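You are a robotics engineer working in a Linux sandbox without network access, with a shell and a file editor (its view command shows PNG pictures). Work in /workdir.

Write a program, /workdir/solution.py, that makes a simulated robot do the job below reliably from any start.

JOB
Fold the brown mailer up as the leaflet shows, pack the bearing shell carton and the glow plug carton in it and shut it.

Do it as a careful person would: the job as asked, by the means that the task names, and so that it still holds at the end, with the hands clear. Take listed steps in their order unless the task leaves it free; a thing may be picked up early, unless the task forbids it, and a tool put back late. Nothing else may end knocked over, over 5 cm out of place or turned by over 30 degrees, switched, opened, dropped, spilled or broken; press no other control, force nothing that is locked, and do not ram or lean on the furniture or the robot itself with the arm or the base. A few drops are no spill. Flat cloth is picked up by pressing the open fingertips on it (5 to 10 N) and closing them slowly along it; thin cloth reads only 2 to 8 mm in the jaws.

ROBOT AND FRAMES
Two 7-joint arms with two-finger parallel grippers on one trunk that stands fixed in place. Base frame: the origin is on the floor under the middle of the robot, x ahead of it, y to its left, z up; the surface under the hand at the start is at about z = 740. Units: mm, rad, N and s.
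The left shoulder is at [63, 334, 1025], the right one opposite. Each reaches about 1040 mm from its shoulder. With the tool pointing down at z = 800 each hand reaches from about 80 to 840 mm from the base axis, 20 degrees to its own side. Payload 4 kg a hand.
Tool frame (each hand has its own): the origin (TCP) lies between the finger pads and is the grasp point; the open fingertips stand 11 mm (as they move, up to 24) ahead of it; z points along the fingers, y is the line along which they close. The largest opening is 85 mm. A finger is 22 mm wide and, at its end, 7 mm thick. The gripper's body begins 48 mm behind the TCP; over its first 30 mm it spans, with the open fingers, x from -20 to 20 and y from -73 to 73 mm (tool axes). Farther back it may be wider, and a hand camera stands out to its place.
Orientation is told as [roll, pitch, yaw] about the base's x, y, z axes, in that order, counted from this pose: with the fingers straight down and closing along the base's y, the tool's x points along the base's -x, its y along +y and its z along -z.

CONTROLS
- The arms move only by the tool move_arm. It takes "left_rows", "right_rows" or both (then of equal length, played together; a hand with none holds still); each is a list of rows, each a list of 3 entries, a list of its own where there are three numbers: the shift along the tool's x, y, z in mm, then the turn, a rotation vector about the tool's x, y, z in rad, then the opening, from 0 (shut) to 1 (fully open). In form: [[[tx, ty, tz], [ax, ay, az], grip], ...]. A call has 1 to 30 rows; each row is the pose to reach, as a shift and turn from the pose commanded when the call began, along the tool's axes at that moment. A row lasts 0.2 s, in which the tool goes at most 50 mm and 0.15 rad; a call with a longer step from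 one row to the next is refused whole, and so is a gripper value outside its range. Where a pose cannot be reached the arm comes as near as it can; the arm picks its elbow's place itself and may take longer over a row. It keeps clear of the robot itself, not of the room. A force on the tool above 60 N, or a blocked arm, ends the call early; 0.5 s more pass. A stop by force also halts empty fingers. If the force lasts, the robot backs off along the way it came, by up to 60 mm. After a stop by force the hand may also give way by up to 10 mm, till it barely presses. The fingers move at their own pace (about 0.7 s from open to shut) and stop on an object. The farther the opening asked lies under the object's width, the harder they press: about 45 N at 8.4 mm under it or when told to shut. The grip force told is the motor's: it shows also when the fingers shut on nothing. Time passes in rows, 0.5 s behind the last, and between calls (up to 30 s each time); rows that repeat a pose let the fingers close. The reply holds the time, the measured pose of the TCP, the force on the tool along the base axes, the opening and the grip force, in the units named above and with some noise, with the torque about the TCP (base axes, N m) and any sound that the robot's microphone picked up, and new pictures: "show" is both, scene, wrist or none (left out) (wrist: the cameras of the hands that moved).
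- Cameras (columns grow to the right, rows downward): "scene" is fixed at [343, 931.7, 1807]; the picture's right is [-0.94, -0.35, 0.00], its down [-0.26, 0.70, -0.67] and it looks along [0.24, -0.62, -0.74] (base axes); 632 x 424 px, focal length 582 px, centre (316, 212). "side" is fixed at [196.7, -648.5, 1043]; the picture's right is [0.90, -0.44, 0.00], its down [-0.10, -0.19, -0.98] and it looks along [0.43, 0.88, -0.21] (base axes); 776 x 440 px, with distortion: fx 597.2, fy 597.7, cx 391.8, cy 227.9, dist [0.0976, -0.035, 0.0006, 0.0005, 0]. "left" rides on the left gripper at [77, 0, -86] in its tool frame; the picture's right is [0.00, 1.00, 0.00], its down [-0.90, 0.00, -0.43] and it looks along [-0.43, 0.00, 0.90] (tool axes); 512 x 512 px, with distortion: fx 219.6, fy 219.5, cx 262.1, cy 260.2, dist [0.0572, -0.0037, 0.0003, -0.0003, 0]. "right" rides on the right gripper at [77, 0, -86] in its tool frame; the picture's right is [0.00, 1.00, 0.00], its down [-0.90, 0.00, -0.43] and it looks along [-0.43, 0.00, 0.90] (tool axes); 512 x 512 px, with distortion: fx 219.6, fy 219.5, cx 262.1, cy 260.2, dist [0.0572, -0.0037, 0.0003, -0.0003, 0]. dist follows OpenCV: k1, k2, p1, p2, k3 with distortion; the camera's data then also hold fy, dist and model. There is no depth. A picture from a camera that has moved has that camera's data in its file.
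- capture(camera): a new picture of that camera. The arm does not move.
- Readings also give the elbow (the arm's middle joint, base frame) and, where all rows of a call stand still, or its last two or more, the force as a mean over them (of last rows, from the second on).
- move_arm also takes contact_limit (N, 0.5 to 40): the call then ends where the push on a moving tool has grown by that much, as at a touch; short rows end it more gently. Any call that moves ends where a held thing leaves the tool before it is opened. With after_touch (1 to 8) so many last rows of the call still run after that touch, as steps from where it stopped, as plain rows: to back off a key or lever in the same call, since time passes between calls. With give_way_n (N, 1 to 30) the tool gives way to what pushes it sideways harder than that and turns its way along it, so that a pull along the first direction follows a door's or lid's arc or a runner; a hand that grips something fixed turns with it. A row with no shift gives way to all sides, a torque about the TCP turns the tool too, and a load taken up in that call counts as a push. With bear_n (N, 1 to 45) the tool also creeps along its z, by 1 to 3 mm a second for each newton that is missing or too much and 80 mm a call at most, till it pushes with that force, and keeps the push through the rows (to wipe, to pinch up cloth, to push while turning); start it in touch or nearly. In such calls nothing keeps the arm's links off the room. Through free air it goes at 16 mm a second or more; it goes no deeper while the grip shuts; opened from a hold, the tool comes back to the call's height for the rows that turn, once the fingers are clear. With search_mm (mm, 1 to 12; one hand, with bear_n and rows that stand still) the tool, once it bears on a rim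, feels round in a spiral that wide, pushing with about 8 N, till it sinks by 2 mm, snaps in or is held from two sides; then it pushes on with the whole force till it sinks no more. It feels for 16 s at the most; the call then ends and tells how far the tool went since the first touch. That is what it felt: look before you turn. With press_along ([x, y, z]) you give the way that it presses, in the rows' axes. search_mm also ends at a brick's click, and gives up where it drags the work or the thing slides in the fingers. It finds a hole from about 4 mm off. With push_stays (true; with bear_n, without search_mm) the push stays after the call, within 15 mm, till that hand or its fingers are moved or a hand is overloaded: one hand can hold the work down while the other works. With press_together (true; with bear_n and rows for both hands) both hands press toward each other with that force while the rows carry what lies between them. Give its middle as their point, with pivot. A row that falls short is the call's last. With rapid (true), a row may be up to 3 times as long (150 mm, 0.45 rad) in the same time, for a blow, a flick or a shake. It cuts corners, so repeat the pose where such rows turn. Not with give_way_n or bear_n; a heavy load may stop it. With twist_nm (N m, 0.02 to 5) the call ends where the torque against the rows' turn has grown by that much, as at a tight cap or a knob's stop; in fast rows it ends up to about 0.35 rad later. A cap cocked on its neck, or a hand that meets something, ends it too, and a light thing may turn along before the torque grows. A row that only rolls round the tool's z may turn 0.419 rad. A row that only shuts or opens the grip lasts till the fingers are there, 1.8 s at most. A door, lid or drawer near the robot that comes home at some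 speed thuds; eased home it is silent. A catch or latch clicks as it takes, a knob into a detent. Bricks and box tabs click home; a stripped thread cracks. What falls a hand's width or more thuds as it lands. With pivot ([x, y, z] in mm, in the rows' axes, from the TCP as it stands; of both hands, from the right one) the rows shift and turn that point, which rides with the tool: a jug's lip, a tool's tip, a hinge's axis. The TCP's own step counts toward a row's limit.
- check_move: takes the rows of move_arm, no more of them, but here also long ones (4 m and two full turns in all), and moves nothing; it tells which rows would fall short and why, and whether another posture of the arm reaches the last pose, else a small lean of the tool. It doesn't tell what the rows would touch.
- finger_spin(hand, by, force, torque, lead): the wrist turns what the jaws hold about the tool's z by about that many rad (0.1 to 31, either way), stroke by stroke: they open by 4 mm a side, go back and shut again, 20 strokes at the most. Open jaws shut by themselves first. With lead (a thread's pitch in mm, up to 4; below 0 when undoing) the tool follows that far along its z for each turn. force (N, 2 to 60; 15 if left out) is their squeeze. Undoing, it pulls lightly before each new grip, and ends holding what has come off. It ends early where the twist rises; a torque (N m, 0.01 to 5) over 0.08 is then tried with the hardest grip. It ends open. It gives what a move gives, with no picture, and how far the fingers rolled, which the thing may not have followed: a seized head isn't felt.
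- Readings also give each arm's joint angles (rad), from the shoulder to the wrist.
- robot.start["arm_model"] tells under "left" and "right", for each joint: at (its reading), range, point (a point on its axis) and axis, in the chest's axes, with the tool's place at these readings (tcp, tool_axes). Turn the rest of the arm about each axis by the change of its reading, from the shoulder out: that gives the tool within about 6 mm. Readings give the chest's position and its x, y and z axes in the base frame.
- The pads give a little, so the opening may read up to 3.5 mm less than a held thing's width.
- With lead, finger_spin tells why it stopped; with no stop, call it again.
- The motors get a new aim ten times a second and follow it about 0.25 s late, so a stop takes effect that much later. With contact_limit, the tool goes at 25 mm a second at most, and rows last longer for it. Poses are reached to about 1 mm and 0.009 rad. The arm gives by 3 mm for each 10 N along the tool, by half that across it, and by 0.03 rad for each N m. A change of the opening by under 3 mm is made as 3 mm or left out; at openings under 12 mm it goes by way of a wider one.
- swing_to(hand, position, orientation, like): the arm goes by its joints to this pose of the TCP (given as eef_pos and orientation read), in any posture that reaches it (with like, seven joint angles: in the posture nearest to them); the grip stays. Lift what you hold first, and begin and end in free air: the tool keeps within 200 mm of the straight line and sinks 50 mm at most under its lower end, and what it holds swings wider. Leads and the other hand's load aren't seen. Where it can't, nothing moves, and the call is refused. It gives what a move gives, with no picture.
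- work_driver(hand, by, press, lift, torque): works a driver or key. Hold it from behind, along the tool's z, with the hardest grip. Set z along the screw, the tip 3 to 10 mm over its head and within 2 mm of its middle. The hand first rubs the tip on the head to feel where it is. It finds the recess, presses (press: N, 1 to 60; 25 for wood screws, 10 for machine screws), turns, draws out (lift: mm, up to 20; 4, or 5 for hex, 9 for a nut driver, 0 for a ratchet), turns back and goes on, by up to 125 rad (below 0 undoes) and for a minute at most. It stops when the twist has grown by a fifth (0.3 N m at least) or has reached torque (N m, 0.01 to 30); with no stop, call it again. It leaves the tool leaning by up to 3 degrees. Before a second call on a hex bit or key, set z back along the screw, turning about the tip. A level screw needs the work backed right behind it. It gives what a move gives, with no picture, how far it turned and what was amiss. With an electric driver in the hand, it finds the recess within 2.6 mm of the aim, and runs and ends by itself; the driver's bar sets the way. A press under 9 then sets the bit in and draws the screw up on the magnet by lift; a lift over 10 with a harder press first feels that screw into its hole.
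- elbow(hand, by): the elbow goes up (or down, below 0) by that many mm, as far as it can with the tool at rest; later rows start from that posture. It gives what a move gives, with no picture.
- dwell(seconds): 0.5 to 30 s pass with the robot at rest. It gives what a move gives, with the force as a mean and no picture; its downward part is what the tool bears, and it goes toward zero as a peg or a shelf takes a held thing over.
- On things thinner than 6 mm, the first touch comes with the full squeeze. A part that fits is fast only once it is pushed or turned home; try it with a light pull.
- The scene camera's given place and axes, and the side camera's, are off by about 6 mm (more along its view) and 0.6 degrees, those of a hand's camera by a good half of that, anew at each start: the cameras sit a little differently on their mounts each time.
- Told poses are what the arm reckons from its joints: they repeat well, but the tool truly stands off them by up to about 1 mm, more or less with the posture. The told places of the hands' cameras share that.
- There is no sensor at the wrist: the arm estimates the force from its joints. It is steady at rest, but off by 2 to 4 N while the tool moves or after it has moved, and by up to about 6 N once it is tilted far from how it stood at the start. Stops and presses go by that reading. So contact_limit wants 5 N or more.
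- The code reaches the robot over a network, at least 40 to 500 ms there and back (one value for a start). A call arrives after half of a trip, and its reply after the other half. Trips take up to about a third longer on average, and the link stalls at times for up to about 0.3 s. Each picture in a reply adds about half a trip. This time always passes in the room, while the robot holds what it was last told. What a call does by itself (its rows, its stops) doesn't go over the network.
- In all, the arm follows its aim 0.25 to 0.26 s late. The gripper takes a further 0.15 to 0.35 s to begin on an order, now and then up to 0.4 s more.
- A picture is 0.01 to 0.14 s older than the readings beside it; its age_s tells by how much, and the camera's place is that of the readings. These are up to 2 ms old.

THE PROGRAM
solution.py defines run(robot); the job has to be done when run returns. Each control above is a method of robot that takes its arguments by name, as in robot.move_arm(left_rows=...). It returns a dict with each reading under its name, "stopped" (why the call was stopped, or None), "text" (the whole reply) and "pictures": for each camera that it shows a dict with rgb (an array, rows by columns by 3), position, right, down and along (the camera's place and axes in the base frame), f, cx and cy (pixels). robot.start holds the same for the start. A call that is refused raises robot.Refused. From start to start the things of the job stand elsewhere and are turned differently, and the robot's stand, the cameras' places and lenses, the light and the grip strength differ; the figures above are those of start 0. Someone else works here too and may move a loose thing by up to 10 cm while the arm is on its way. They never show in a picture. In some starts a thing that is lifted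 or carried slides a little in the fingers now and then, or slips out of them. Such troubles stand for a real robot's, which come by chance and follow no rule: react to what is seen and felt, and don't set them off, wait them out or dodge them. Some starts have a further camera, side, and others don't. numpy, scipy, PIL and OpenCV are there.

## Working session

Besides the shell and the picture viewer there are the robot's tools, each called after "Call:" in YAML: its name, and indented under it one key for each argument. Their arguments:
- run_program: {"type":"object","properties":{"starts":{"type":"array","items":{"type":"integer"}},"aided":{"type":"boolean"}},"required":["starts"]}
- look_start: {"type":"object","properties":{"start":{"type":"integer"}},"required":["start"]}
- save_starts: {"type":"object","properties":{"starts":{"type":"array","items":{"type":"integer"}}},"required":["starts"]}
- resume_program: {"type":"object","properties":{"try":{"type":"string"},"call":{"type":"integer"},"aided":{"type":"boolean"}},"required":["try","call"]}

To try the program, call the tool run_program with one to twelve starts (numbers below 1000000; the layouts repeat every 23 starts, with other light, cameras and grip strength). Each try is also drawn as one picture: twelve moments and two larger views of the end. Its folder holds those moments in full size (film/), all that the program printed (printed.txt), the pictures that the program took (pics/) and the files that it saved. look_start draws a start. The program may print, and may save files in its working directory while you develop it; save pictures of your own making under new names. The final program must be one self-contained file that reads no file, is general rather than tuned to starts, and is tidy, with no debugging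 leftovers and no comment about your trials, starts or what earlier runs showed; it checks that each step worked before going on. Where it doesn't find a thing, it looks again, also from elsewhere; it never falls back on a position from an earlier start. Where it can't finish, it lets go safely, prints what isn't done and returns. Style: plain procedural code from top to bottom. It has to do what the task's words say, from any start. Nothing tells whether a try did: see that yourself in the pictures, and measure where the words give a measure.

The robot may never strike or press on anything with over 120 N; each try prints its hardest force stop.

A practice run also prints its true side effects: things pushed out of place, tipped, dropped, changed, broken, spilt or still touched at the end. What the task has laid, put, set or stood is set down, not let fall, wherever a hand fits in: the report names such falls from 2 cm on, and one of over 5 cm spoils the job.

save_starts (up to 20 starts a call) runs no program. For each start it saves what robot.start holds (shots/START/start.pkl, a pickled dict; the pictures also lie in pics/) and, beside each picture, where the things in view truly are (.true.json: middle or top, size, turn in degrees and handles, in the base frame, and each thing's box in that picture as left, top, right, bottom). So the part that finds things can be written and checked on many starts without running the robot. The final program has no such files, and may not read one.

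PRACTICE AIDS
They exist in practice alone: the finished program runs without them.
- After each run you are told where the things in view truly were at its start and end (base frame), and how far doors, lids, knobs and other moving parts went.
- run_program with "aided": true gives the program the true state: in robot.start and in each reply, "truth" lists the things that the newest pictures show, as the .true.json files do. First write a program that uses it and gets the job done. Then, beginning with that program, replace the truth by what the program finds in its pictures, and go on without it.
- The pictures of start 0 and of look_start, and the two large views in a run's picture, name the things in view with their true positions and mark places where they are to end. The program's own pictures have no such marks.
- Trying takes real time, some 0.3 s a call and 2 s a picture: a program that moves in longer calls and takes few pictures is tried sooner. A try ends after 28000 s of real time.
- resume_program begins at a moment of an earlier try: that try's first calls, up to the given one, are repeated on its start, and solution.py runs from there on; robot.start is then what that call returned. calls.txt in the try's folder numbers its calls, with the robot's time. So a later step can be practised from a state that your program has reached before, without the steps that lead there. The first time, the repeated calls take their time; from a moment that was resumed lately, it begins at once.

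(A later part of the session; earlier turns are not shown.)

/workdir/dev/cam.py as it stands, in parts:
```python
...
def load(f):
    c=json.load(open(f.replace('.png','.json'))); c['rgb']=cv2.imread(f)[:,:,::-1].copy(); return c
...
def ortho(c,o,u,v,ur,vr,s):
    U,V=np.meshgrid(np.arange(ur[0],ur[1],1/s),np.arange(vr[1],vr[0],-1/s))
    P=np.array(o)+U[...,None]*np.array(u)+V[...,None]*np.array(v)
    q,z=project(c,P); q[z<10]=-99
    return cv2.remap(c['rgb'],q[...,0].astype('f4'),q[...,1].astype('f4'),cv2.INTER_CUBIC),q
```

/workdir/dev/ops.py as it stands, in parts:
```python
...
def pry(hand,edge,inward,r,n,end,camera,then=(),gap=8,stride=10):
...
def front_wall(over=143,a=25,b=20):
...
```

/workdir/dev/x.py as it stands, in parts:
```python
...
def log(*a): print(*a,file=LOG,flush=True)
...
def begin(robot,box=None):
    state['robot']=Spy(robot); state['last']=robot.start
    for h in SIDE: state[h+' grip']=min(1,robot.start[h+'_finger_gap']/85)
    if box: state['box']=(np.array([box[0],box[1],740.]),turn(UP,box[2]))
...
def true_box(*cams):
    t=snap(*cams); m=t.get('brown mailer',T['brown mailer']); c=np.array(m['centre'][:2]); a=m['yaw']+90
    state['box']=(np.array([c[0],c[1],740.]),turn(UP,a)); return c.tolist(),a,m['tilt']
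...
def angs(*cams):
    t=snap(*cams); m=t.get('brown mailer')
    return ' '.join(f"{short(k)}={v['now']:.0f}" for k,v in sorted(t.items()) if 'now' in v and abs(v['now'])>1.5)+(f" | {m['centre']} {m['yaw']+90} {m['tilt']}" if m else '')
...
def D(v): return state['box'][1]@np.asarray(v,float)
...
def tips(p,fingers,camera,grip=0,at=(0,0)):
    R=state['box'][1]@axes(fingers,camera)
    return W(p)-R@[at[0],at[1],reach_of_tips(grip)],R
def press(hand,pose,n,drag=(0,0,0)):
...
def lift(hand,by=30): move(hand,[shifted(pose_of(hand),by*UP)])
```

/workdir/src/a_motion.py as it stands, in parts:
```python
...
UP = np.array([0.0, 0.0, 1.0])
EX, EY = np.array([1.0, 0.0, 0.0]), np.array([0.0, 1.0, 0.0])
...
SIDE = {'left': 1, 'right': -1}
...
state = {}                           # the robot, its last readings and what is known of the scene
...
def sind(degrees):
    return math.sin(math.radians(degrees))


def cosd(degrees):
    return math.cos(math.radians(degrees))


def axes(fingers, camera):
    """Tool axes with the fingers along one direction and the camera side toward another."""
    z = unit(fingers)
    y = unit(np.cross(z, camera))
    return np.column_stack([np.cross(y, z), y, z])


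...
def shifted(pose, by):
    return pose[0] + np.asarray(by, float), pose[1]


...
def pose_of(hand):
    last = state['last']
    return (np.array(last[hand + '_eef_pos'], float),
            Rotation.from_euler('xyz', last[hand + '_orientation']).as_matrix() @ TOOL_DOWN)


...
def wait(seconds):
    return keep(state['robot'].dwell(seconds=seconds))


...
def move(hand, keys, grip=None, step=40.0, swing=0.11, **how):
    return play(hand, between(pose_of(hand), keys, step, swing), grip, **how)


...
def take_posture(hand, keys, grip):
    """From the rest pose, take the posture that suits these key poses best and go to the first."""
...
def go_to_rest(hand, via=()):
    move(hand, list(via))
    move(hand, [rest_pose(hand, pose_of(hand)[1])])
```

View /workdir/pics/a.png

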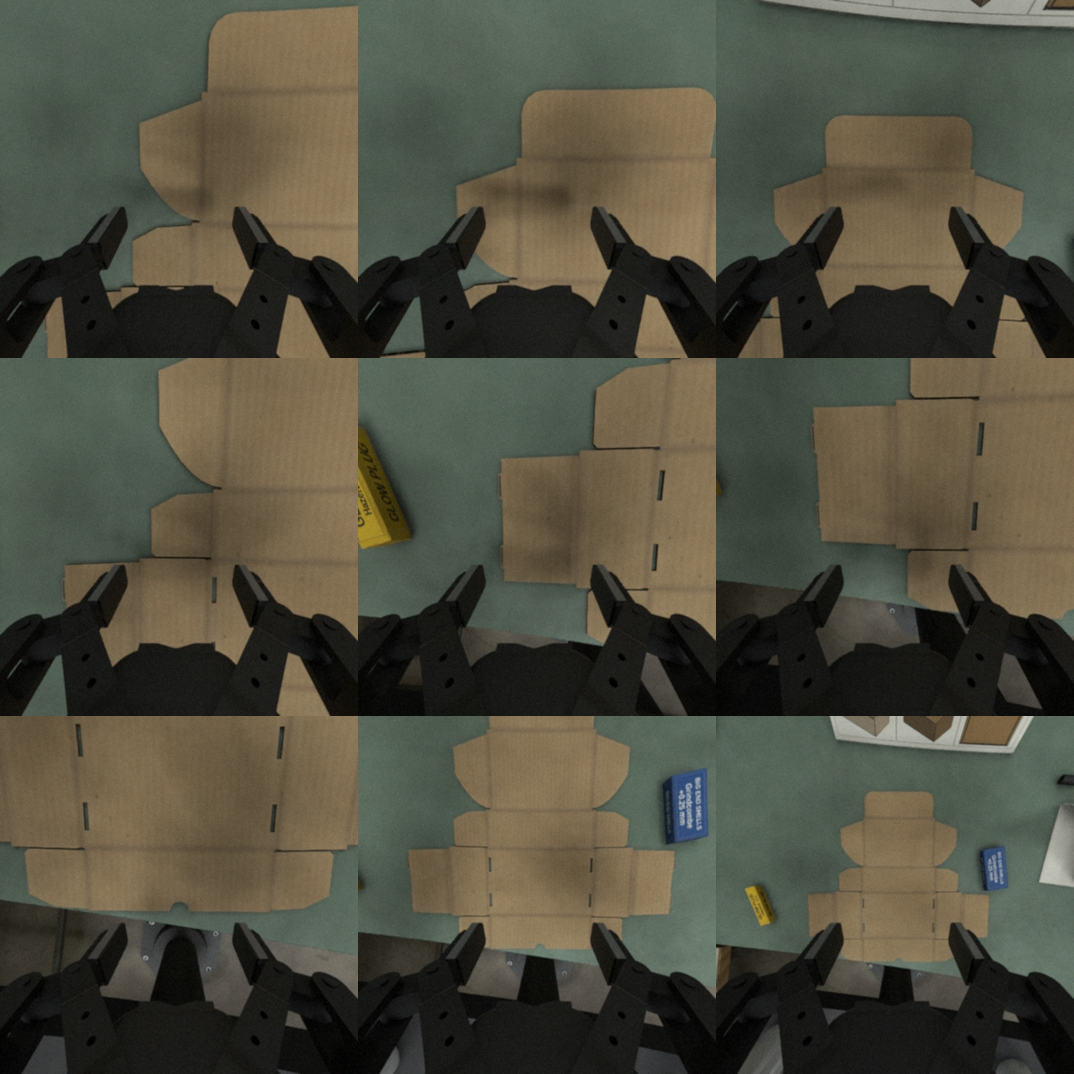

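```bash
cd /workdir; ls; cat src/a_motion.py
```

```text
__pycache__
dev
lg
mk
pics
runs
shots
solution.py
src
start0
summ.py
import math

import cv2
import numpy as np
from scipy.optimize import least_squares
from scipy.spatial.transform import Rotation

UP = np.array([0.0, 0.0, 1.0])
EX, EY = np.array([1.0, 0.0, 0.0]), np.array([0.0, 1.0, 0.0])
TOOL_DOWN = np.diag([-1.0, 1.0, -1.0])
WRIST = 309.0                        # wrist centre behind the TCP
SIDE = {'left': 1, 'right': -1}
HAND = {1: 'left', -1: 'right'}

state = {}                           # the robot, its last readings and what is known of the scene


class Trouble(Exception):
    """A step could not be done."""


# ---------------------------------------------------------------- geometry

def unit(v):
    v = np.asarray(v, float)
    return v / np.linalg.norm(v)


def turn(axis, degrees):
    return Rotation.from_rotvec(unit(axis) * math.radians(degrees)).as_matrix()


def sind(degrees):
    return math.sin(math.radians(degrees))


def cosd(degrees):
    return math.cos(math.radians(degrees))


def axes(fingers, camera):
    """Tool axes with the fingers along one direction and the camera side toward another."""
    z = unit(fingers)
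    y = unit(np.cross(z, camera))
    return np.column_stack([np.cross(y, z), y, z])


def reach_of_tips(grip):
    """How far the fingertips stand ahead of the TCP at this opening."""
    return math.sqrt(57.5 ** 2 - (42.5 * grip - 5.5) ** 2) - 33.0


def between(start, keys, step=45.0, swing=0.14):
    """Evenly spaced poses from start through the key poses."""
    poses = []
    for end in keys:
        spin = Rotation.from_matrix(start[1].T @ end[1]).as_rotvec()
        n = max(1, math.ceil(max(np.linalg.norm(end[0] - start[0]) / step, np.linalg.norm(spin) / swing)))
        for k in range(1, n + 1):
            poses.append((start[0] + (end[0] - start[0]) * k / n,
                          start[1] @ Rotation.from_rotvec(spin * k / n).as_matrix()))
        start = end
    return poses


def shifted(pose, by):
    return pose[0] + np.asarray(by, float), pose[1]


# ---------------------------------------------------------------- arm postures

def chain(hand, q):
    """Tool place, tool axes, joint points and joint axes for a batch of joint angles."""
    model = state['robot'].start['arm_model'][hand]
    R = np.tile(np.eye(3), (len(q), 1, 1))
    t = np.tile(np.array(state['robot'].start['chest position'], float), (len(q), 1))
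    points, hinges = [], []
    for j in range(7):
        axis, point = unit(model['axis'][j]), np.array(model['point'][j])
        points.append(R @ point + t)
        hinges.append(R @ axis)
        R = R @ Rotation.from_rotvec(np.outer(q[:, j] - model['at'][j], axis)).as_matrix()
        t = points[-1] - R @ point
    return (R @ np.array(model['tcp']) + t, R @ np.array(model['tool_axes']).T,
            np.stack(points, 1), np.stack(hinges, 1))


def follow(hand, q, pose, rounds, free=np.ones(7)):
    """Least-motion joint steps toward a pose, as the arm takes them."""
    for _ in range(rounds):
        tcp, R, points, hinges = chain(hand, q)
        error = np.hstack([(pose[0] - tcp) / 400, Rotation.from_matrix(pose[1] @ R.transpose(0, 2, 1)).as_rotvec()])
        Jt = np.concatenate([np.cross(hinges, tcp[:, None] - points) / 400, hinges], 2) * free[:, None]
        step = (Jt @ np.linalg.solve(Jt.transpose(0, 2, 1) @ Jt + 1e-4 * np.eye(6), error[..., None]))[..., 0]
        q = q + step * np.minimum(1, 0.35 / (np.abs(step).max(1, keepdims=True) + 1e-9))
    return q, np.linalg.norm(error, axis=1) * 400, points


def along_links(points):
    """Points along upper arm, forearm and wrist."""
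    k = np.linspace(0, 1, 6)[:, None]
    return np.concatenate([points[:, None, a] * (1 - k) + points[:, None, b] * k
                           for a, b in ((1, 3), (3, 5), (5, 6))], 1)


def rate_postures(hand, q, poses):
    """The least leeway (about rad) that each starting posture keeps along the poses."""
    low, high = np.array(state['robot'].start['arm_model'][hand]['range']).T
    other = HAND[-SIDE[hand]]
    other_links = along_links(chain(other, np.array([state['last'][other + '_joint angles']]))[2])[0]
    leeway = np.full(len(q), 0.5)
    inward = np.zeros(len(q))
    for pose in poses:
        q, error, points = follow(hand, q, pose, 3)
        links = along_links(points)
        apart = np.linalg.norm(links[:, :, None] - other_links, axis=3).min((1, 2))
        leeway = np.min([leeway, np.minimum(q - low, high - q).min(1), 0.6 - error / 3,
                         np.abs(q[:, 5]) + 0.1, (apart - 110) / 200, (points[:, 3, 2] - 1040) / 200,
                         (np.hypot(links[..., 0] + 20, links[..., 1]).min(1) - 100) / 200], 0)
        inward += -SIDE[hand] * points[:, 3, 1] / len(poses)
    return leeway - inward / 3000


def postures_for(hand, pose):
    """Joint angles that reach the pose, with various elbows and both ways of the wrist."""
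    seeds = np.array([[-0.4 * elbow, 0.5, elbow, 1.4, roll, bend, spin]
                      for elbow in np.linspace(-1.2, 1.2, 13)
                      for roll, bend in ((0, 1.2), (3, -1.2), (1.5, 1), (-1.5, 1), (1.5, -1), (-1.5, -1))
                      for spin in (0, 3)])
    q, error, _ = follow(hand, seeds, pose, 40, np.array([1.0, 1, 0, 1, 1, 1, 1]))
    q = (q[error < 1] + math.pi) % (2 * math.pi) - math.pi
    return q[np.unique(q.round(1), axis=0, return_index=True)[1]]


def rest_pose(hand, R):
    """Where a hand waits and changes its posture: high up on its own side."""
    return np.array([400.0, 300.0 * SIDE[hand], 1400.0]) + WRIST * R[:, 2], R


# ---------------------------------------------------------------- moving

def keep(reply):
    state['last'] = reply
    return reply


def pose_of(hand):
    last = state['last']
    return (np.array(last[hand + '_eef_pos'], float),
            Rotation.from_euler('xyz', last[hand + '_orientation']).as_matrix() @ TOOL_DOWN)


def force_on(hand):
    return np.array(state['last'][hand + '_force'], float)


def wait(seconds):
    return keep(state['robot'].dwell(seconds=seconds))


def play(hand, poses, grip=None, **how):
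    """Run the poses as rows. Returns whether the arm was stopped."""
    if grip is not None:
        state[hand + ' grip'] = grip
    for first in range(0, len(poses), 30):
        p, R = pose_of(hand)
        rows = [[(R.T @ (to - p)).tolist(), Rotation.from_matrix(R.T @ axes_to).as_rotvec().tolist(),
                 state[hand + ' grip']] for to, axes_to in poses[first:first + 30]]
        if keep(state['robot'].move_arm(**{hand + '_rows': rows}, **how))['stopped']:
            return True
    return False


def move(hand, keys, grip=None, step=40.0, swing=0.11, **how):
    return play(hand, between(pose_of(hand), keys, step, swing), grip, **how)


def set_grip(hand, grip):
    play(hand, [pose_of(hand)] * 5, grip)


def take_posture(hand, keys, grip):
    """From the rest pose, take the posture that suits these key poses best and go to the first."""
    rest = rest_pose(hand, keys[0][1])
    q = postures_for(hand, rest)
    rating = rate_postures(hand, q, between(rest, keys, 30, 0.1))
    state['rating'] = rating.max()
    keep(state['robot'].swing_to(hand=hand, position=rest[0].tolist(), like=q[rating.argmax()].tolist(),
                                 orientation=Rotation.from_matrix(rest[1] @ TOOL_DOWN).as_euler('xyz').tolist()))
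    move(hand, keys[:1], grip)


def go_to_rest(hand, via=()):
    move(hand, list(via))
    move(hand, [rest_pose(hand, pose_of(hand)[1])])
```

```bash
cd /workdir; cat dev/x.py; cat dev/ops.py; cat mk lg; cat dev/cam.py; ls dev runs
```

```text
# ---------------------------------------------------------------- experiment aids
LOG=open('log.txt','w'); T={}; CNT=[0]
def log(*a): print(*a,file=LOG,flush=True)
STD=('t:','left_','right_','chest ','left joints allow','right joints allow')
class Spy:
    def __init__(s,r): s.r=r; s.start=r.start; s.Refused=r.Refused; s.note(r.start,'start',{'hand':'both'}); CNT[0]=0
    def note(s,r,n,k):
        CNT[0]+=1
        for t in r.get('truth') or []: t['seen']=CNT[0]; T[t['name'].replace('brown mailer ','')]=t
        hs=[h for h in('left','right') if h+'_rows' in k or k.get('hand') in(h,'both') or n=='dwell']
        txt='|'.join(l for l in r['text'].split('\n') if not l.startswith(STD))[:260]
        log(f"#{CNT[0]} {n} t={r.get('t')}",{a:(len(b) if 'rows' in a else np.round(b,2).tolist() if isinstance(b,list) else b) for a,b in k.items() if a not in('position','orientation')},txt)
        if 'out of reach' in txt or 'ound' in txt: print('!',CNT[0],txt[:170])
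        for h in hs:
            if 't' in r:
                p=np.array(r[h+'_eef_pos']); R=Rotation.from_euler('xyz',r[h+'_orientation']).as_matrix()@TOOL_DOWN
                tp=p+R[:,2]*reach_of_tips(min(1,r[h+'_finger_gap']/85)); f=np.array(r[h+'_force'])
                if 'box' in state: tp=state['box'][1].T@(tp-state['box'][0]); f=state['box'][1].T@f
                log('    ',h[0],'tip',tp.round(1).tolist(),'F',f.round(1).tolist(),'gap',r[h+'_finger_gap'],'q',np.round(r[h+'_joint angles'],2).tolist())
        return r
    def __getattr__(s,n):
        f=getattr(s.r,n)
        return lambda **k: s.note(f(**k),n,k)
def begin(robot,box=None):
    state['robot']=Spy(robot); state['last']=robot.start
    for h in SIDE: state[h+' grip']=min(1,robot.start[h+'_finger_gap']/85)
    if box: state['box']=(np.array([box[0],box[1],740.]),turn(UP,box[2]))
PIV={'front wall':(-64,0),'back wall':(64,0),'left outer wall':(0,103),'right outer wall':(0,-103)}
def snap(*cams):
    n=CNT[0]
    for c in cams or ('scene',):
        if c in state['robot'].start.get('pictures',{}) or c!='side': state['robot'].capture(camera=c)
    return {k:t for k,t in T.items() if t['seen']>n}
def true_box(*cams):
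    t=snap(*cams); m=t.get('brown mailer',T['brown mailer']); c=np.array(m['centre'][:2]); a=m['yaw']+90
    state['box']=(np.array([c[0],c[1],740.]),turn(UP,a)); return c.tolist(),a,m['tilt']
def short(k): return ''.join(w[0] for w in k.split())
def angs(*cams):
    t=snap(*cams); m=t.get('brown mailer')
    return ' '.join(f"{short(k)}={v['now']:.0f}" for k,v in sorted(t.items()) if 'now' in v and abs(v['now'])>1.5)+(f" | {m['centre']} {m['yaw']+90} {m['tilt']}" if m else '')
def W(p): return state['box'][0]+state['box'][1]@np.asarray(p,float)
def D(v): return state['box'][1]@np.asarray(v,float)
def M(p): return state['box'][1].T@(p-state['box'][0])
def tips(p,fingers,camera,grip=0,at=(0,0)):
    R=state['box'][1]@axes(fingers,camera)
    return W(p)-R@[at[0],at[1],reach_of_tips(grip)],R
def press(hand,pose,n,drag=(0,0,0)):
    move(hand,[shifted(pose,10*UP)])
    move(hand,[shifted(pose,-8*UP)],step=5,contact_limit=6)
    f0=force_on(hand); how=dict(bear_n=n+f0[2],push_stays=True,press_along=(pose[1].T@-UP).tolist())
    play(hand,[pose_of(hand)]*7,**how)
    for k in range(3):
        miss=D(drag)+force_on(hand)-f0; miss[2]=0
        if np.linalg.norm(miss)<2.5: break
        p=pose_of(hand); play(hand,[shifted(p,miss/2*k/4) for k in (1,2,3,4,4)],**how)
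def lift(hand,by=30): move(hand,[shifted(pose_of(hand),by*UP)])

def hold(hand,p,fingers,camera,grip=1,n=40,drag=(0,0,0)):
    z=unit(fingers); R=axes(z,camera)
    at=(-11*np.sign(R[2,0]) if abs(R[2,0])>.05 else 0,0)
    k=tips([p[0],p[1],3],z,camera,grip,at)
    take_posture(hand,[shifted(k,200*UP),k],grip); log('rating',state['rating'])
    press(hand,k,n,drag)
def pry(hand,edge,inward,r,n,end,camera,then=(),gap=8,stride=10):
    inward=unit(inward); edge=np.array(edge,float); s=np.sign(np.dot(camera,inward))
    k=tips(edge-gap*inward,-UP,camera,0,(11*s,0))
    take_posture(hand,[shifted(k,200*UP),k]+list(then),0); log('rating',state['rating'])
    move(hand,[shifted(k,10*UP)])
    move(hand,[shifted(k,-8*UP)],step=5,contact_limit=6)
    n-=force_on(hand)@D(inward)
    move(hand,[shifted(pose_of(hand),.5*UP+D(inward)*(gap+8))],step=3,contact_limit=7)
    R=pose_of(hand)[1]
    play(hand,[pose_of(hand)]*4,bear_n=n,press_along=(R.T@D(inward)).tolist())
    log('edge at',M(pose_of(hand)[0])+11*inward)
    for a in range(0,end,stride):
        b=a+stride; p=pose_of(hand)[0]
        play(hand,[(p+D(inward)*r*(cosd(a)-cosd(t))+UP*r*(sind(t)-sind(a)),R) for t in np.linspace(a,b,8 if a==0 else 4)[1:]],
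             bear_n=n,press_along=(R.T@(D(inward)*cosd(b)-UP*sind(b))).tolist())
def front_at(th,lean,r=45,Y=-25):
    p=[-64-r*cosd(th)-1.5*sind(th),Y,1.5+r*sind(th)-1.5*cosd(th)]
    return tips(p,[sind(lean),0,-cosd(lean)],-EX,0,(-11,0))
def front_wall(over=143,a=25,b=20):
    hold('left',(20,-15),[-sind(a),0,-cosd(a)],EX,drag=-11*EX)
    sweep=[tips([-100,-25,56],-UP,-EX,0,(-11,0)),tips([-80,-25,56],-UP,-EX,0,(-11,0)),front_at(90,5,50)]+[front_at(t,min(b,5+(t-90)/2)) for t in np.linspace(100,over,6)]
    pry('right',[-132,-25,0],EX,68,20,50,-EX,sweep)
    print('pried',angs('scene','side'))
    move('right',sweep,step=8); wait(.5)
    print('over',angs('scene','side'))
    move('right',sweep[-2:2:-1]+[tips([-100,-25,50],-UP,-EX,0,(-11,0))],step=10)
    lift('right',150); go_to_rest('right'); lift('left',200); go_to_rest('left')
    print('rest',angs('scene','side'))
#!/bin/bash
cd /workdir; cat src/a_motion.py dev/x.py "$@" > solution.py && python -m py_compile solution.py && echo ok
#!/bin/bash
# lg run from to
python - "$@" <<'P'
import sys,re,glob
f=sorted(glob.glob(f'/workdir/runs/{sys.argv[1]}*/log.txt'))[0]; a=int(sys.argv[2]); b=int(sys.argv[3]); on=False; out=''
for l in open(f):
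    l=l.rstrip()
    if l.startswith('#'):
        n=int(l[1:].split()[0]); on=a<=n<=b and 'capture' not in l
        if on:
            l=re.sub(r"'press_along': \[[^\]]*\]|'like': \[[^\]]*\]|move_arm |t=\S+ |['{}]|_rows|the force on the tool changed.*",'',l); out+='\n'+l[:150]
    elif on: out+=' '+(l.strip() if len(sys.argv)>4 else re.sub(r' q \[.*','',l.strip()))
print(out)
P
import numpy as np, json, cv2
def load(f):
    c=json.load(open(f.replace('.png','.json'))); c['rgb']=cv2.imread(f)[:,:,::-1].copy(); return c
def project(c,P):
    P=np.asarray(P,float)-np.array(c['position']); z=P@np.array(c['along']); x=P@np.array(c['right'])/z; y=P@np.array(c['down'])/z
    if 'dist' in c:
        k1,k2,p1,p2,k3=c['dist']; r=x*x+y*y; s=1+k1*r+k2*r*r+k3*r**3
        x,y=x*s+2*p1*x*y+p2*(r+2*x*x),y*s+p1*(r+2*y*y)+2*p2*x*y
    return np.stack([c['cx']+c['f']*x,c['cy']+c.get('fy',c['f'])*y],-1),z
def ortho(c,o,u,v,ur,vr,s):
    U,V=np.meshgrid(np.arange(ur[0],ur[1],1/s),np.arange(vr[1],vr[0],-1/s))
    P=np.array(o)+U[...,None]*np.array(u)+V[...,None]*np.array(v)
    q,z=project(c,P); q[z<10]=-99
    return cv2.remap(c['rgb'],q[...,0].astype('f4'),q[...,1].astype('f4'),cv2.INTER_CUBIC),q
dev:
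cam.py
e1.py
e10.py
e11.py
e12.py
e2.py
e3.py
e4.py
e5.py
e6.py
e7.py
e8.py
e9.py
fitik.py
lib0.py
mont.py
ops.py
x.py

runs:
003_start1
004_start8
005_start8
006_start6
007_start6
008_start6
009_start6
010_start6
011_start6
012_start6
013_start6
014_start13
014_start4
015_start14
015_start16
015_start37
016_start14
017_start14
018_start14
018_start16
018_start37
018_start6
019_start14
020_start14
021_start14
```

View /workdir/start0/pics/000_scene.png

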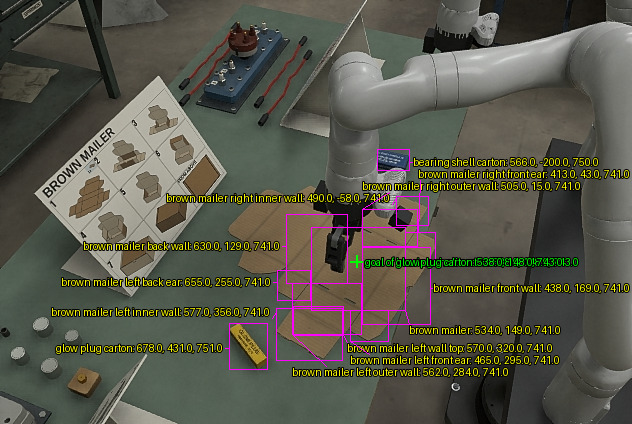

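```bash
cd /workdir; ls pics | head; ls runs/021_start14 runs/021_start14/pics; cat shots/14/pics/*scene.true.json | head -c 5000; cat dev/e12.py; cat dev/e11.py
```

```text
a.png
scenes0.png
scenes1.png
runs/021_start14:
calls.txt
film
film.png
log.txt
pics
printed.txt
solution.py

runs/021_start14/pics:
000_left.json
000_left.png
000_right.json
000_right.png
000_scene.json
000_scene.png
000_side.json
000_side.png
001_scene.json
001_scene.png
009_left.json
009_left.png
013_left.json
013_left.png
016_left.json
016_left.png
020_left.json
020_left.png
023_left.json
023_left.png
027_left.json
027_left.png
030_left.json
030_left.png
034_left.json
034_left.png
037_left.json
037_left.png
{"time_s": 0.0, "things": [{"name": "brown mailer", "centre": [458.0, 59.0, 741.0], "size": [206.0, 128.0, 3.0], "yaw": -81.0, "tilt": 0, "foot_top_z": [740.0, 743.0], "box": [231, 209, 313, 282]}, {"name": "bearing shell carton", "centre": [620.0, -166.0, 750.0], "size": [105.0, 52.0, 20.0], "yaw": -162.0, "tilt": 0, "foot_top_z": [740.0, 760.0], "box": [338, 283, 398, 326]}, {"name": "brown mailer inside", "top": [462.0, 60.0, 743.0], "size": [162.0, 101.0], "yaw": -81.0}, {"name": "glow plug carton", "centre": [434.0, 416.0, 751.0], "size": [100.0, 24.0, 22.0], "yaw": 26.0, "tilt": 0, "foot_top_z": [740.0, 762.0], "box": [222, 142, 259, 165]}, {"name": "brown mailer right inner wall", "centre": [490.0, -150.0, 741.0], "handles": [[494.0, -176.0, 741.0]], "moves": "turns", "axis": [-0.99, -0.15, 0.0], "pivot": [485.0, -117.0, 741.0], "now": 0.0, "shut_open": [90.0, 0.0], "box": [266, 291, 335, 332]}, {"name": "brown mailer right wall top", "centre": [484.0, -114.0, 741.0], "moves": "turns", "axis": [-0.99, -0.15, 0.0], "pivot": [484.0, -110.0, 741.0], "now": 0.0, "shut_open": [90.0, 0.0], "box":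 [265, 289, 325, 307]}, {"name": "brown mailer right outer wall", "centre": [479.0, -77.0, 741.0], "moves": "turns", "axis": [-0.99, -0.15, 0.0], "pivot": [474.0, -43.0, 741.0], "now": 0.0, "shut_open": [90.0, 0.0], "box": [255, 266, 326, 306]}, {"name": "brown mailer right back ear", "centre": [573.0, -54.0, 741.0], "handles": [[573.0, -77.0, 741.0]], "moves": "turns", "axis": [-0.99, -0.15, 0.0], "pivot": [571.0, -25.0, 741.0], "now": 0.0, "shut_open": [90.0, 0.0], "box": [314, 258, 347, 284]}, {"name": "brown mailer right front ear", "centre": [382.0, -83.0, 741.0], "handles": [[389.0, -105.0, 741.0]], "moves": "turns", "axis": [-0.99, -0.15, 0.0], "pivot": [376.0, -54.0, 741.0], "now": -0.0, "shut_open": [90.0, 0.0], "box": [223, 281, 260, 308]}, {"name": "brown mailer left inner wall", "centre": [427.0, 268.0, 741.0], "handles": [[423.0, 294.0, 741.0]], "moves": "turns", "axis": [0.99, 0.15, 0.0], "pivot": [432.0, 235.0, 741.0], "now": 0.0, "shut_open": [90.0, 0.0], "box": [219, 177, 273, 201]}, {"name": "brown mailer left wall top", "centre": [432.0, 232.0, 741.0], "moves": "turns", "axis": [0.99, 0.15, 0.0], "pivot": [433.0, 229.0, 741.0], "now": 0.0, "shut_open": [90.0, 0.0], "box": [224, 191, 273, 203]}, {"name": "brown mailer left outer wall", "centre": [438.0, 195.0, 741.0], "moves": "turns", "axis": [0.99, 0.15, 0.0], "pivot": [443.0, 161.0, 741.0], "now": 0.0, "shut_open": [90.0, 0.0], "box": [223, 192, 283, 221]}, {"name": "brown mailer left back ear", "centre": [535.0, 201.0, 741.0], "handles": [[528.0, 223.0, 741.0]], "moves": "turns", "axis": [0.99, 0.15, 0.0], "pivot": [541.0, 173.0, 741.0], "now": 0.0, "shut_open": [90.0, 0.0], "box": [278, 191, 309, 209]}, {"name": "brown mailer right lid wing", "centre": [669.0, -28.0, 741.0], "handles": [[686.0, -51.0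, 741.0]], "moves": "turns", "axis": [-0.99, -0.15, 0.0], "pivot": [663.0, -3.0, 741.0], "now": 0.0, "shut_open": [90.0, 0.0], "box": [342, 242, 394, 268]}, {"name": "brown mailer left front ear", "centre": [344.0, 172.0, 741.0], "handles": [[344.0, 196.0, 741.0]], "moves": "turns", "axis": [0.99, 0.15, 0.0], "pivot": [346.0, 143.0, 741.0], "now": -0.0, "shut_open": [90.0, 0.0], "box": [200, 207, 229, 228]}, {"name": "brown mailer back wall", "centre": [556.0, 74.0, 741.0], "moves": "turns", "axis": [0.15, -0.99, 0.0], "pivot": [522.0, 69.0, 741.0], "now": -0.0, "shut_open": [90.0, 0.0], "box": [284, 203, 343, 266]}]}def view(c,up):
    R=state['box'][1]@axes(-UP,up)@turn(EY,20)
    return W(c)-R@[77,0,-86],R
def run(robot):
    begin(robot); print(true_box('scene'))
    for h in SIDE: go_to_rest(h)
    ks=[view(c,EX) for c in ([190,110,150],[250,70,150],[260,0,190],[100,130,150],[0,210,150],[-100,120,150],[-100,0,170],[0,0,300],[90,0,420])]
    take_posture('left',ks,1)
    for k in ks:
        move('left',[k]); wait(.5); snap('left')
def fw():
    for c in ('right','scene','side','left'):
        t=snap(c)
        if 'front wall' in t: return t['front wall']['now']
def run(robot):
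    begin(robot,(458,59,9))
    for over,secs in ((155,6),(163,6)):
        move('right',[front_at(t,20) for t in np.linspace(70,over,7)],step=15); wait(secs); a=fw(); f=(state['box'][1].T@force_on('right')).round(1)
        move('right',[front_at(t,20) for t in np.linspace(over,55,7)],step=15)
        print(over,secs,a,f,'->',fw())
    def inner(th,r=50): return tips([-64-r*cosd(th)+1.5*sind(th),-25,1.5+r*sind(th)+1.5*cosd(th)],[.2,0,-1],-EX,0,(11,0))
    move('right',[tips([-110,-25,90],[.2,0,-1],-EX),tips([-30,-25,90],[.2,0,-1],-EX),inner(110)],step=15)
    for back in (70,50,30,10):
        move('right',[inner(t) for t in np.linspace(100,back,5)],step=15); wait(6); a=fw()
        move('right',[inner(t) for t in np.linspace(back,110,5)],step=15)
        print(back,a,'->',fw())
```

```bash
cd /workdir; cat > dev/outl.py <<'E'
import sys; sys.path.insert(0,'dev')
from cam import *
import math
a=math.radians(9.0); u=np.array([math.cos(a),math.sin(a),0]); v=np.array([-math.sin(a),math.cos(a),0]); o=np.array([458,59,743.])
def sheet(n,ur,vr,s):
    c=load(f'runs/021_start14/pics/{n:03d}_left.png'); im,q=ortho(c,o,u,v,ur,vr,s); im=im.copy()
    for x in range(int(math.ceil(ur[0]/10)*10),ur[1],10):
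        X=int((x-ur[0])*s); cv2.line(im,(X,0),(X,8),(255,255,0)); cv2.line(im,(X,im.shape[0]-8),(X,im.shape[0]),(255,255,0))
        if x%20==0: cv2.putText(im,str(x),(X-10,20),0,.35,(255,255,255))
        for y in range(int(math.ceil(vr[0]/10)*10),vr[1],10):
            Y=int((vr[1]-y)*s); im[max(0,Y-0):Y+1,X:X+1]=(0,255,255)
    for y in range(int(math.ceil(vr[0]/20)*20),vr[1],20):
        Y=int((vr[1]-y)*s); cv2.putText(im,str(y),(0,Y+4),0,.35,(255,255,255))
    return im
im=sheet(9,(110,330),(40,170),4.5)
cv2.imwrite('pics/a.png',im[:,:,::-1])
E
python dev/outl.py
```

```text
(no output)
```

View /workdir/pics/a.png

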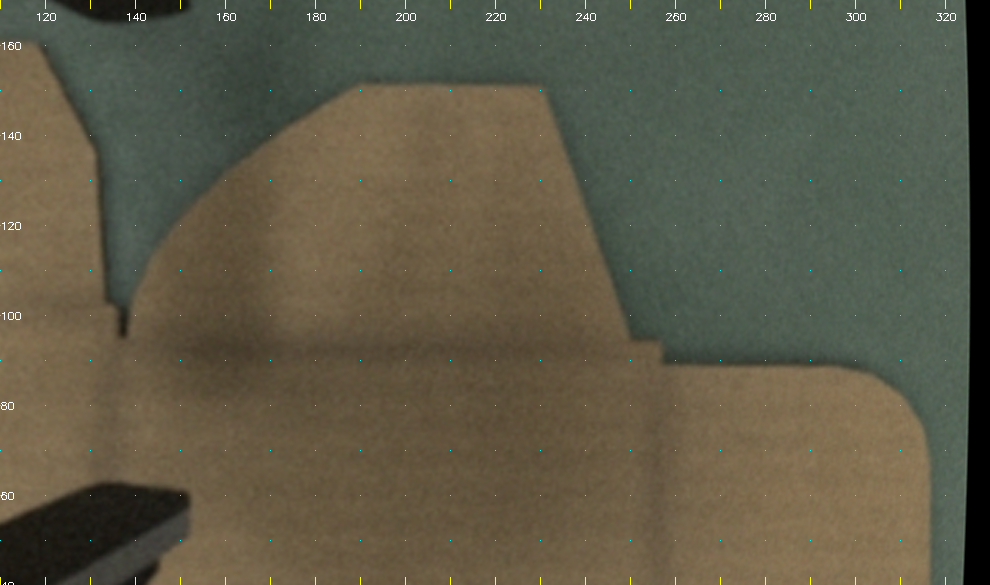

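```bash
cd /workdir; cat > dev/ops2.py <<'E'
def wall_at(s,th,lean,r,Y):
    """s=+1 back wall, -1 front wall; fingertip on outer face"""
    p=[s*(64+r*cosd(th)+1.5*sind(th)),Y,1.5+r*sind(th)-1.5*cosd(th)]
    return tips(p,[-s*sind(lean),0,-cosd(lean)],s*EX,0,(-11,0))
def side_hold(hand,p,lean,n,drag=(0,0,0),camera=-EX):
    s=SIDE[hand]; z=np.array([0,-s*sind(lean),-cosd(lean)]); R=axes(z,camera)
    k=tips([p[0],p[1],3],z,camera,0,(0,-7*np.sign(R[2,1])))
    take_posture(hand,[shifted(k,200*UP),k],0); log('rating',state['rating'])
    press(hand,k,n,drag)
def back_wall():
    side_hold('right',(-10,-50),40,35,drag=5*EX)
    f=lambda p,lean=0: tips(p,[-sind(lean),0,-cosd(lean)],EX,0,(-11,0))
    sweep=[f([130,105,135],5),f([95,90,125],15),f([75,70,80],20),wall_at(1,105,20,58,60),wall_at(1,120,20,58,60)]
    end=[wall_at(1,140,20,53,60),wall_at(1,159,20,48,60)]
    pry('left',[244,106,0],-EX,180,9,50,EX,sweep+end,stride=5)
    print('pried',angs('scene','side'))
    for k in sweep:
        move('left',[k],step=10); print('sw',angs('scene','side'))
    p=pose_of('right'); move('right',[shifted(p,10*UP),shifted(p,D([0,-130,40]))],step=20); lift('right',100); go_to_rest('right')
    print('free',angs('scene','side'))
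    move('left',end,step=5); wait(6)
    print('over',angs('scene','side'))
    move('left',[wall_at(1,130,20,53,60),wall_at(1,100,20,55,60),f([100,60,60],20),f([130,60,80],20)],step=10)
    print('rest',angs('scene','side'))
E
cat > dev/e13.py <<'E'
def run(robot):
    begin(robot); print(true_box('scene'))
    for h in SIDE: go_to_rest(h)
    front_wall(159)
    print(true_box('scene'))
    back_wall()
E
sed -i 's/move(.right.,sweep,step=8); wait(.5)/move("right",sweep,step=8); wait(6)/' dev/ops.py; ./mk dev/ops.py dev/ops2.py dev/e13.py
```

```text
ok
```

Call:
run_program:
  starts: [14]
  aided: true

```text
start 14: the program ran to its end; ended at 138 s after 86 calls; force stops 0; side effects: none; picture: runs/022_start14/film.png
truly, at the start (base frame, mm): brown mailer middle [458.0, 59.0, 741.0], turned -81.0 degrees; bearing shell carton middle [620.0, -166.0, 750.0], turned -162.0 degrees; brown mailer inside top [462.0, 60.0, 743.0], turned -81.0 degrees; glow plug carton middle [434.0, 416.0, 751.0], turned 26.0 degrees; brown mailer right inner wall middle [490.0, -150.0, 741.0], turned to 0.0 degrees (shut 90.0, open 0.0); brown mailer right wall top middle [484.0, -114.0, 741.0], turned to 0.0 degrees (shut 90.0, open 0.0); brown mailer right outer wall middle [479.0, -77.0, 741.0], turned to 0.0 degrees (shut 90.0, open 0.0); brown mailer right back ear middle [573.0, -54.0, 741.0], turned to 0.0 degrees (shut 90.0, open 0.0); brown mailer right front ear middle [382.0, -83.0, 741.0], turned to -0.0 degrees (shut 90.0, open 0.0); brown mailer left inner wall middle [427.0, 268.0, 741.0], turned to 0.0 degrees (shut 90.0, open 0.0); brown mailer left wall top middle [432.0, 232.0, 741.0], turned to 0.0 degrees (shut 90.0, open 0.0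); brown mailer left outer wall middle [438.0, 195.0, 741.0], turned to 0.0 degrees (shut 90.0, open 0.0); brown mailer left back ear middle [535.0, 201.0, 741.0], turned to 0.0 degrees (shut 90.0, open 0.0); brown mailer right lid wing middle [669.0, -28.0, 741.0], turned to 0.0 degrees (shut 90.0, open 0.0); brown mailer left front ear middle [344.0, 172.0, 741.0], turned to -0.0 degrees (shut 90.0, open 0.0); brown mailer back wall middle [556.0, 74.0, 741.0], turned to -0.0 degrees (shut 90.0, open 0.0)
truly, at the end (base frame, mm): brown mailer middle [456.0, 36.0, 742.0], turned -80.0 degrees; bearing shell carton middle [620.0, -166.0, 750.0], turned -162.0 degrees; brown mailer inside top [459.0, 36.0, 743.0], turned -80.0 degrees; glow plug carton middle [434.0, 416.0, 751.0], turned 26.0 degrees; brown mailer left lid wing middle [628.0, 184.0, 742.0], turned to 0.8 degrees (shut 90.0, open 0.0); brown mailer left back ear middle [529.0, 179.0, 742.0], turned to 0.1 degrees (shut 90.0, open 0.0); brown mailer lid middle [647.0, 69.0, 742.0], turned to 0.2 degrees (shut 90.0, open 0.0); brown mailer back wall middle [552.0, 52.0, 742.0], turned to 0.0 degrees (shut 90.0, open 0.0); brown mailer tuck flap middle [739.0, 84.0, 742.0], turned to -0.5 degrees (shut 90.0, open 0.0); brown mailer left outer wall middle [432.0, 171.0, 742.0], turned to 0.0 degrees (shut 90.0, open 0.0); brown mailer left wall top middle [426.0, 208.0, 742.0], turned to -0.0 degrees (shut 90.0, open 0.0); brown mailer right lid wing middle [668.0, -47.0, 742.0], turned to -0.1 degrees (shut 90.0, open 0.0); brown mailer left inner wall middle [420.0, 244.0, 742.0], turned to 0.0 degrees (shut 90.0, open 0.0); brown mailer right back ear middle [573.0, -75.0, 742.0], turned to 0.0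 degrees (shut 90.0, open 0.0); brown mailer front wall middle [394.0, 25.0, 775.0], turned to 92.9 degrees (shut 90.0, open 0.0); brown mailer left front ear middle [355.0, 143.0, 775.0], turned to -39.6 degrees (shut 90.0, open 0.0)
truly, parts that move: brown mailer right inner wall turns from 90 (shut) to 0 (open) degrees: 0 at the start, 0 to 0 on the way, 0 at the end; brown mailer right wall top turns from 90 (shut) to 0 (open) degrees: 0 at the start, 0 to 0 on the way, -0 at the end; brown mailer right outer wall turns from 90 (shut) to 0 (open) degrees: 0 at the start, 0 to 0.1 on the way, -0 at the end; brown mailer right back ear turns from 90 (shut) to 0 (open) degrees: 0 at the start, 0 to 0 on the way, 0 at the end; brown mailer right front ear turns from 90 (shut) to 0 (open) degrees: -0 at the start, -72 to -0 on the way, -39.6 at the end; brown mailer left inner wall turns from 90 (shut) to 0 (open) degrees: 0 at the start, 0 to 0 on the way, 0 at the end; brown mailer left wall top turns from 90 (shut) to 0 (open) degrees: 0 at the start, 0 to 0 on the way, -0 at the end; brown mailer left outer wall turns from 90 (shut) to 0 (open) degrees: 0 at the start, 0 to 0.1 on the way, 0 at the end
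([458.0, 59.0], 9.0, 0)
pried fw=57 | [458.0, 59.0, 741.0] 9.0 0
over fw=159 lfe=-72 rfe=-72 | [458.0, 59.0, 741.0] 9.0 0
rest fw=93 lfe=-40 rfe=-40 | [455.0, 60.0, 742.0] 8.0 0
([455.0, 60.0], 8.0, 0)
pried fw=93 lfe=-40 rfe=-40 | [454.0, 60.0, 741.0] 9.0 0
sw fw=93 lfe=-40 rfe=-40 | [454.0, 60.0, 741.0] 9.0 0
sw fw=93 lfe=-40 rfe=-40 | [454.0, 60.0, 741.0] 9.0 0
sw fw=93 rfe=-40 | [454.0, 60.0, 741.0] 9.0 0
sw fw=93 rfe=-40 | [454.0, 60.0, 741.0] 9.0 0
sw fw=93 lfe=-40 rfe=-40 | [454.0, 60.0, 741.0] 9.0 0
free fw=93 lfe=-40 rfe=-40 | [456.0, 36.0, 742.0] 10.0 0
over fw=93 lfe=-40 rfe=-40 | [456.0, 36.0, 742.0] 10.0 0
rest fw=93 lfe=-40 | [456.0, 36.0, 742.0] 10.0 0
```

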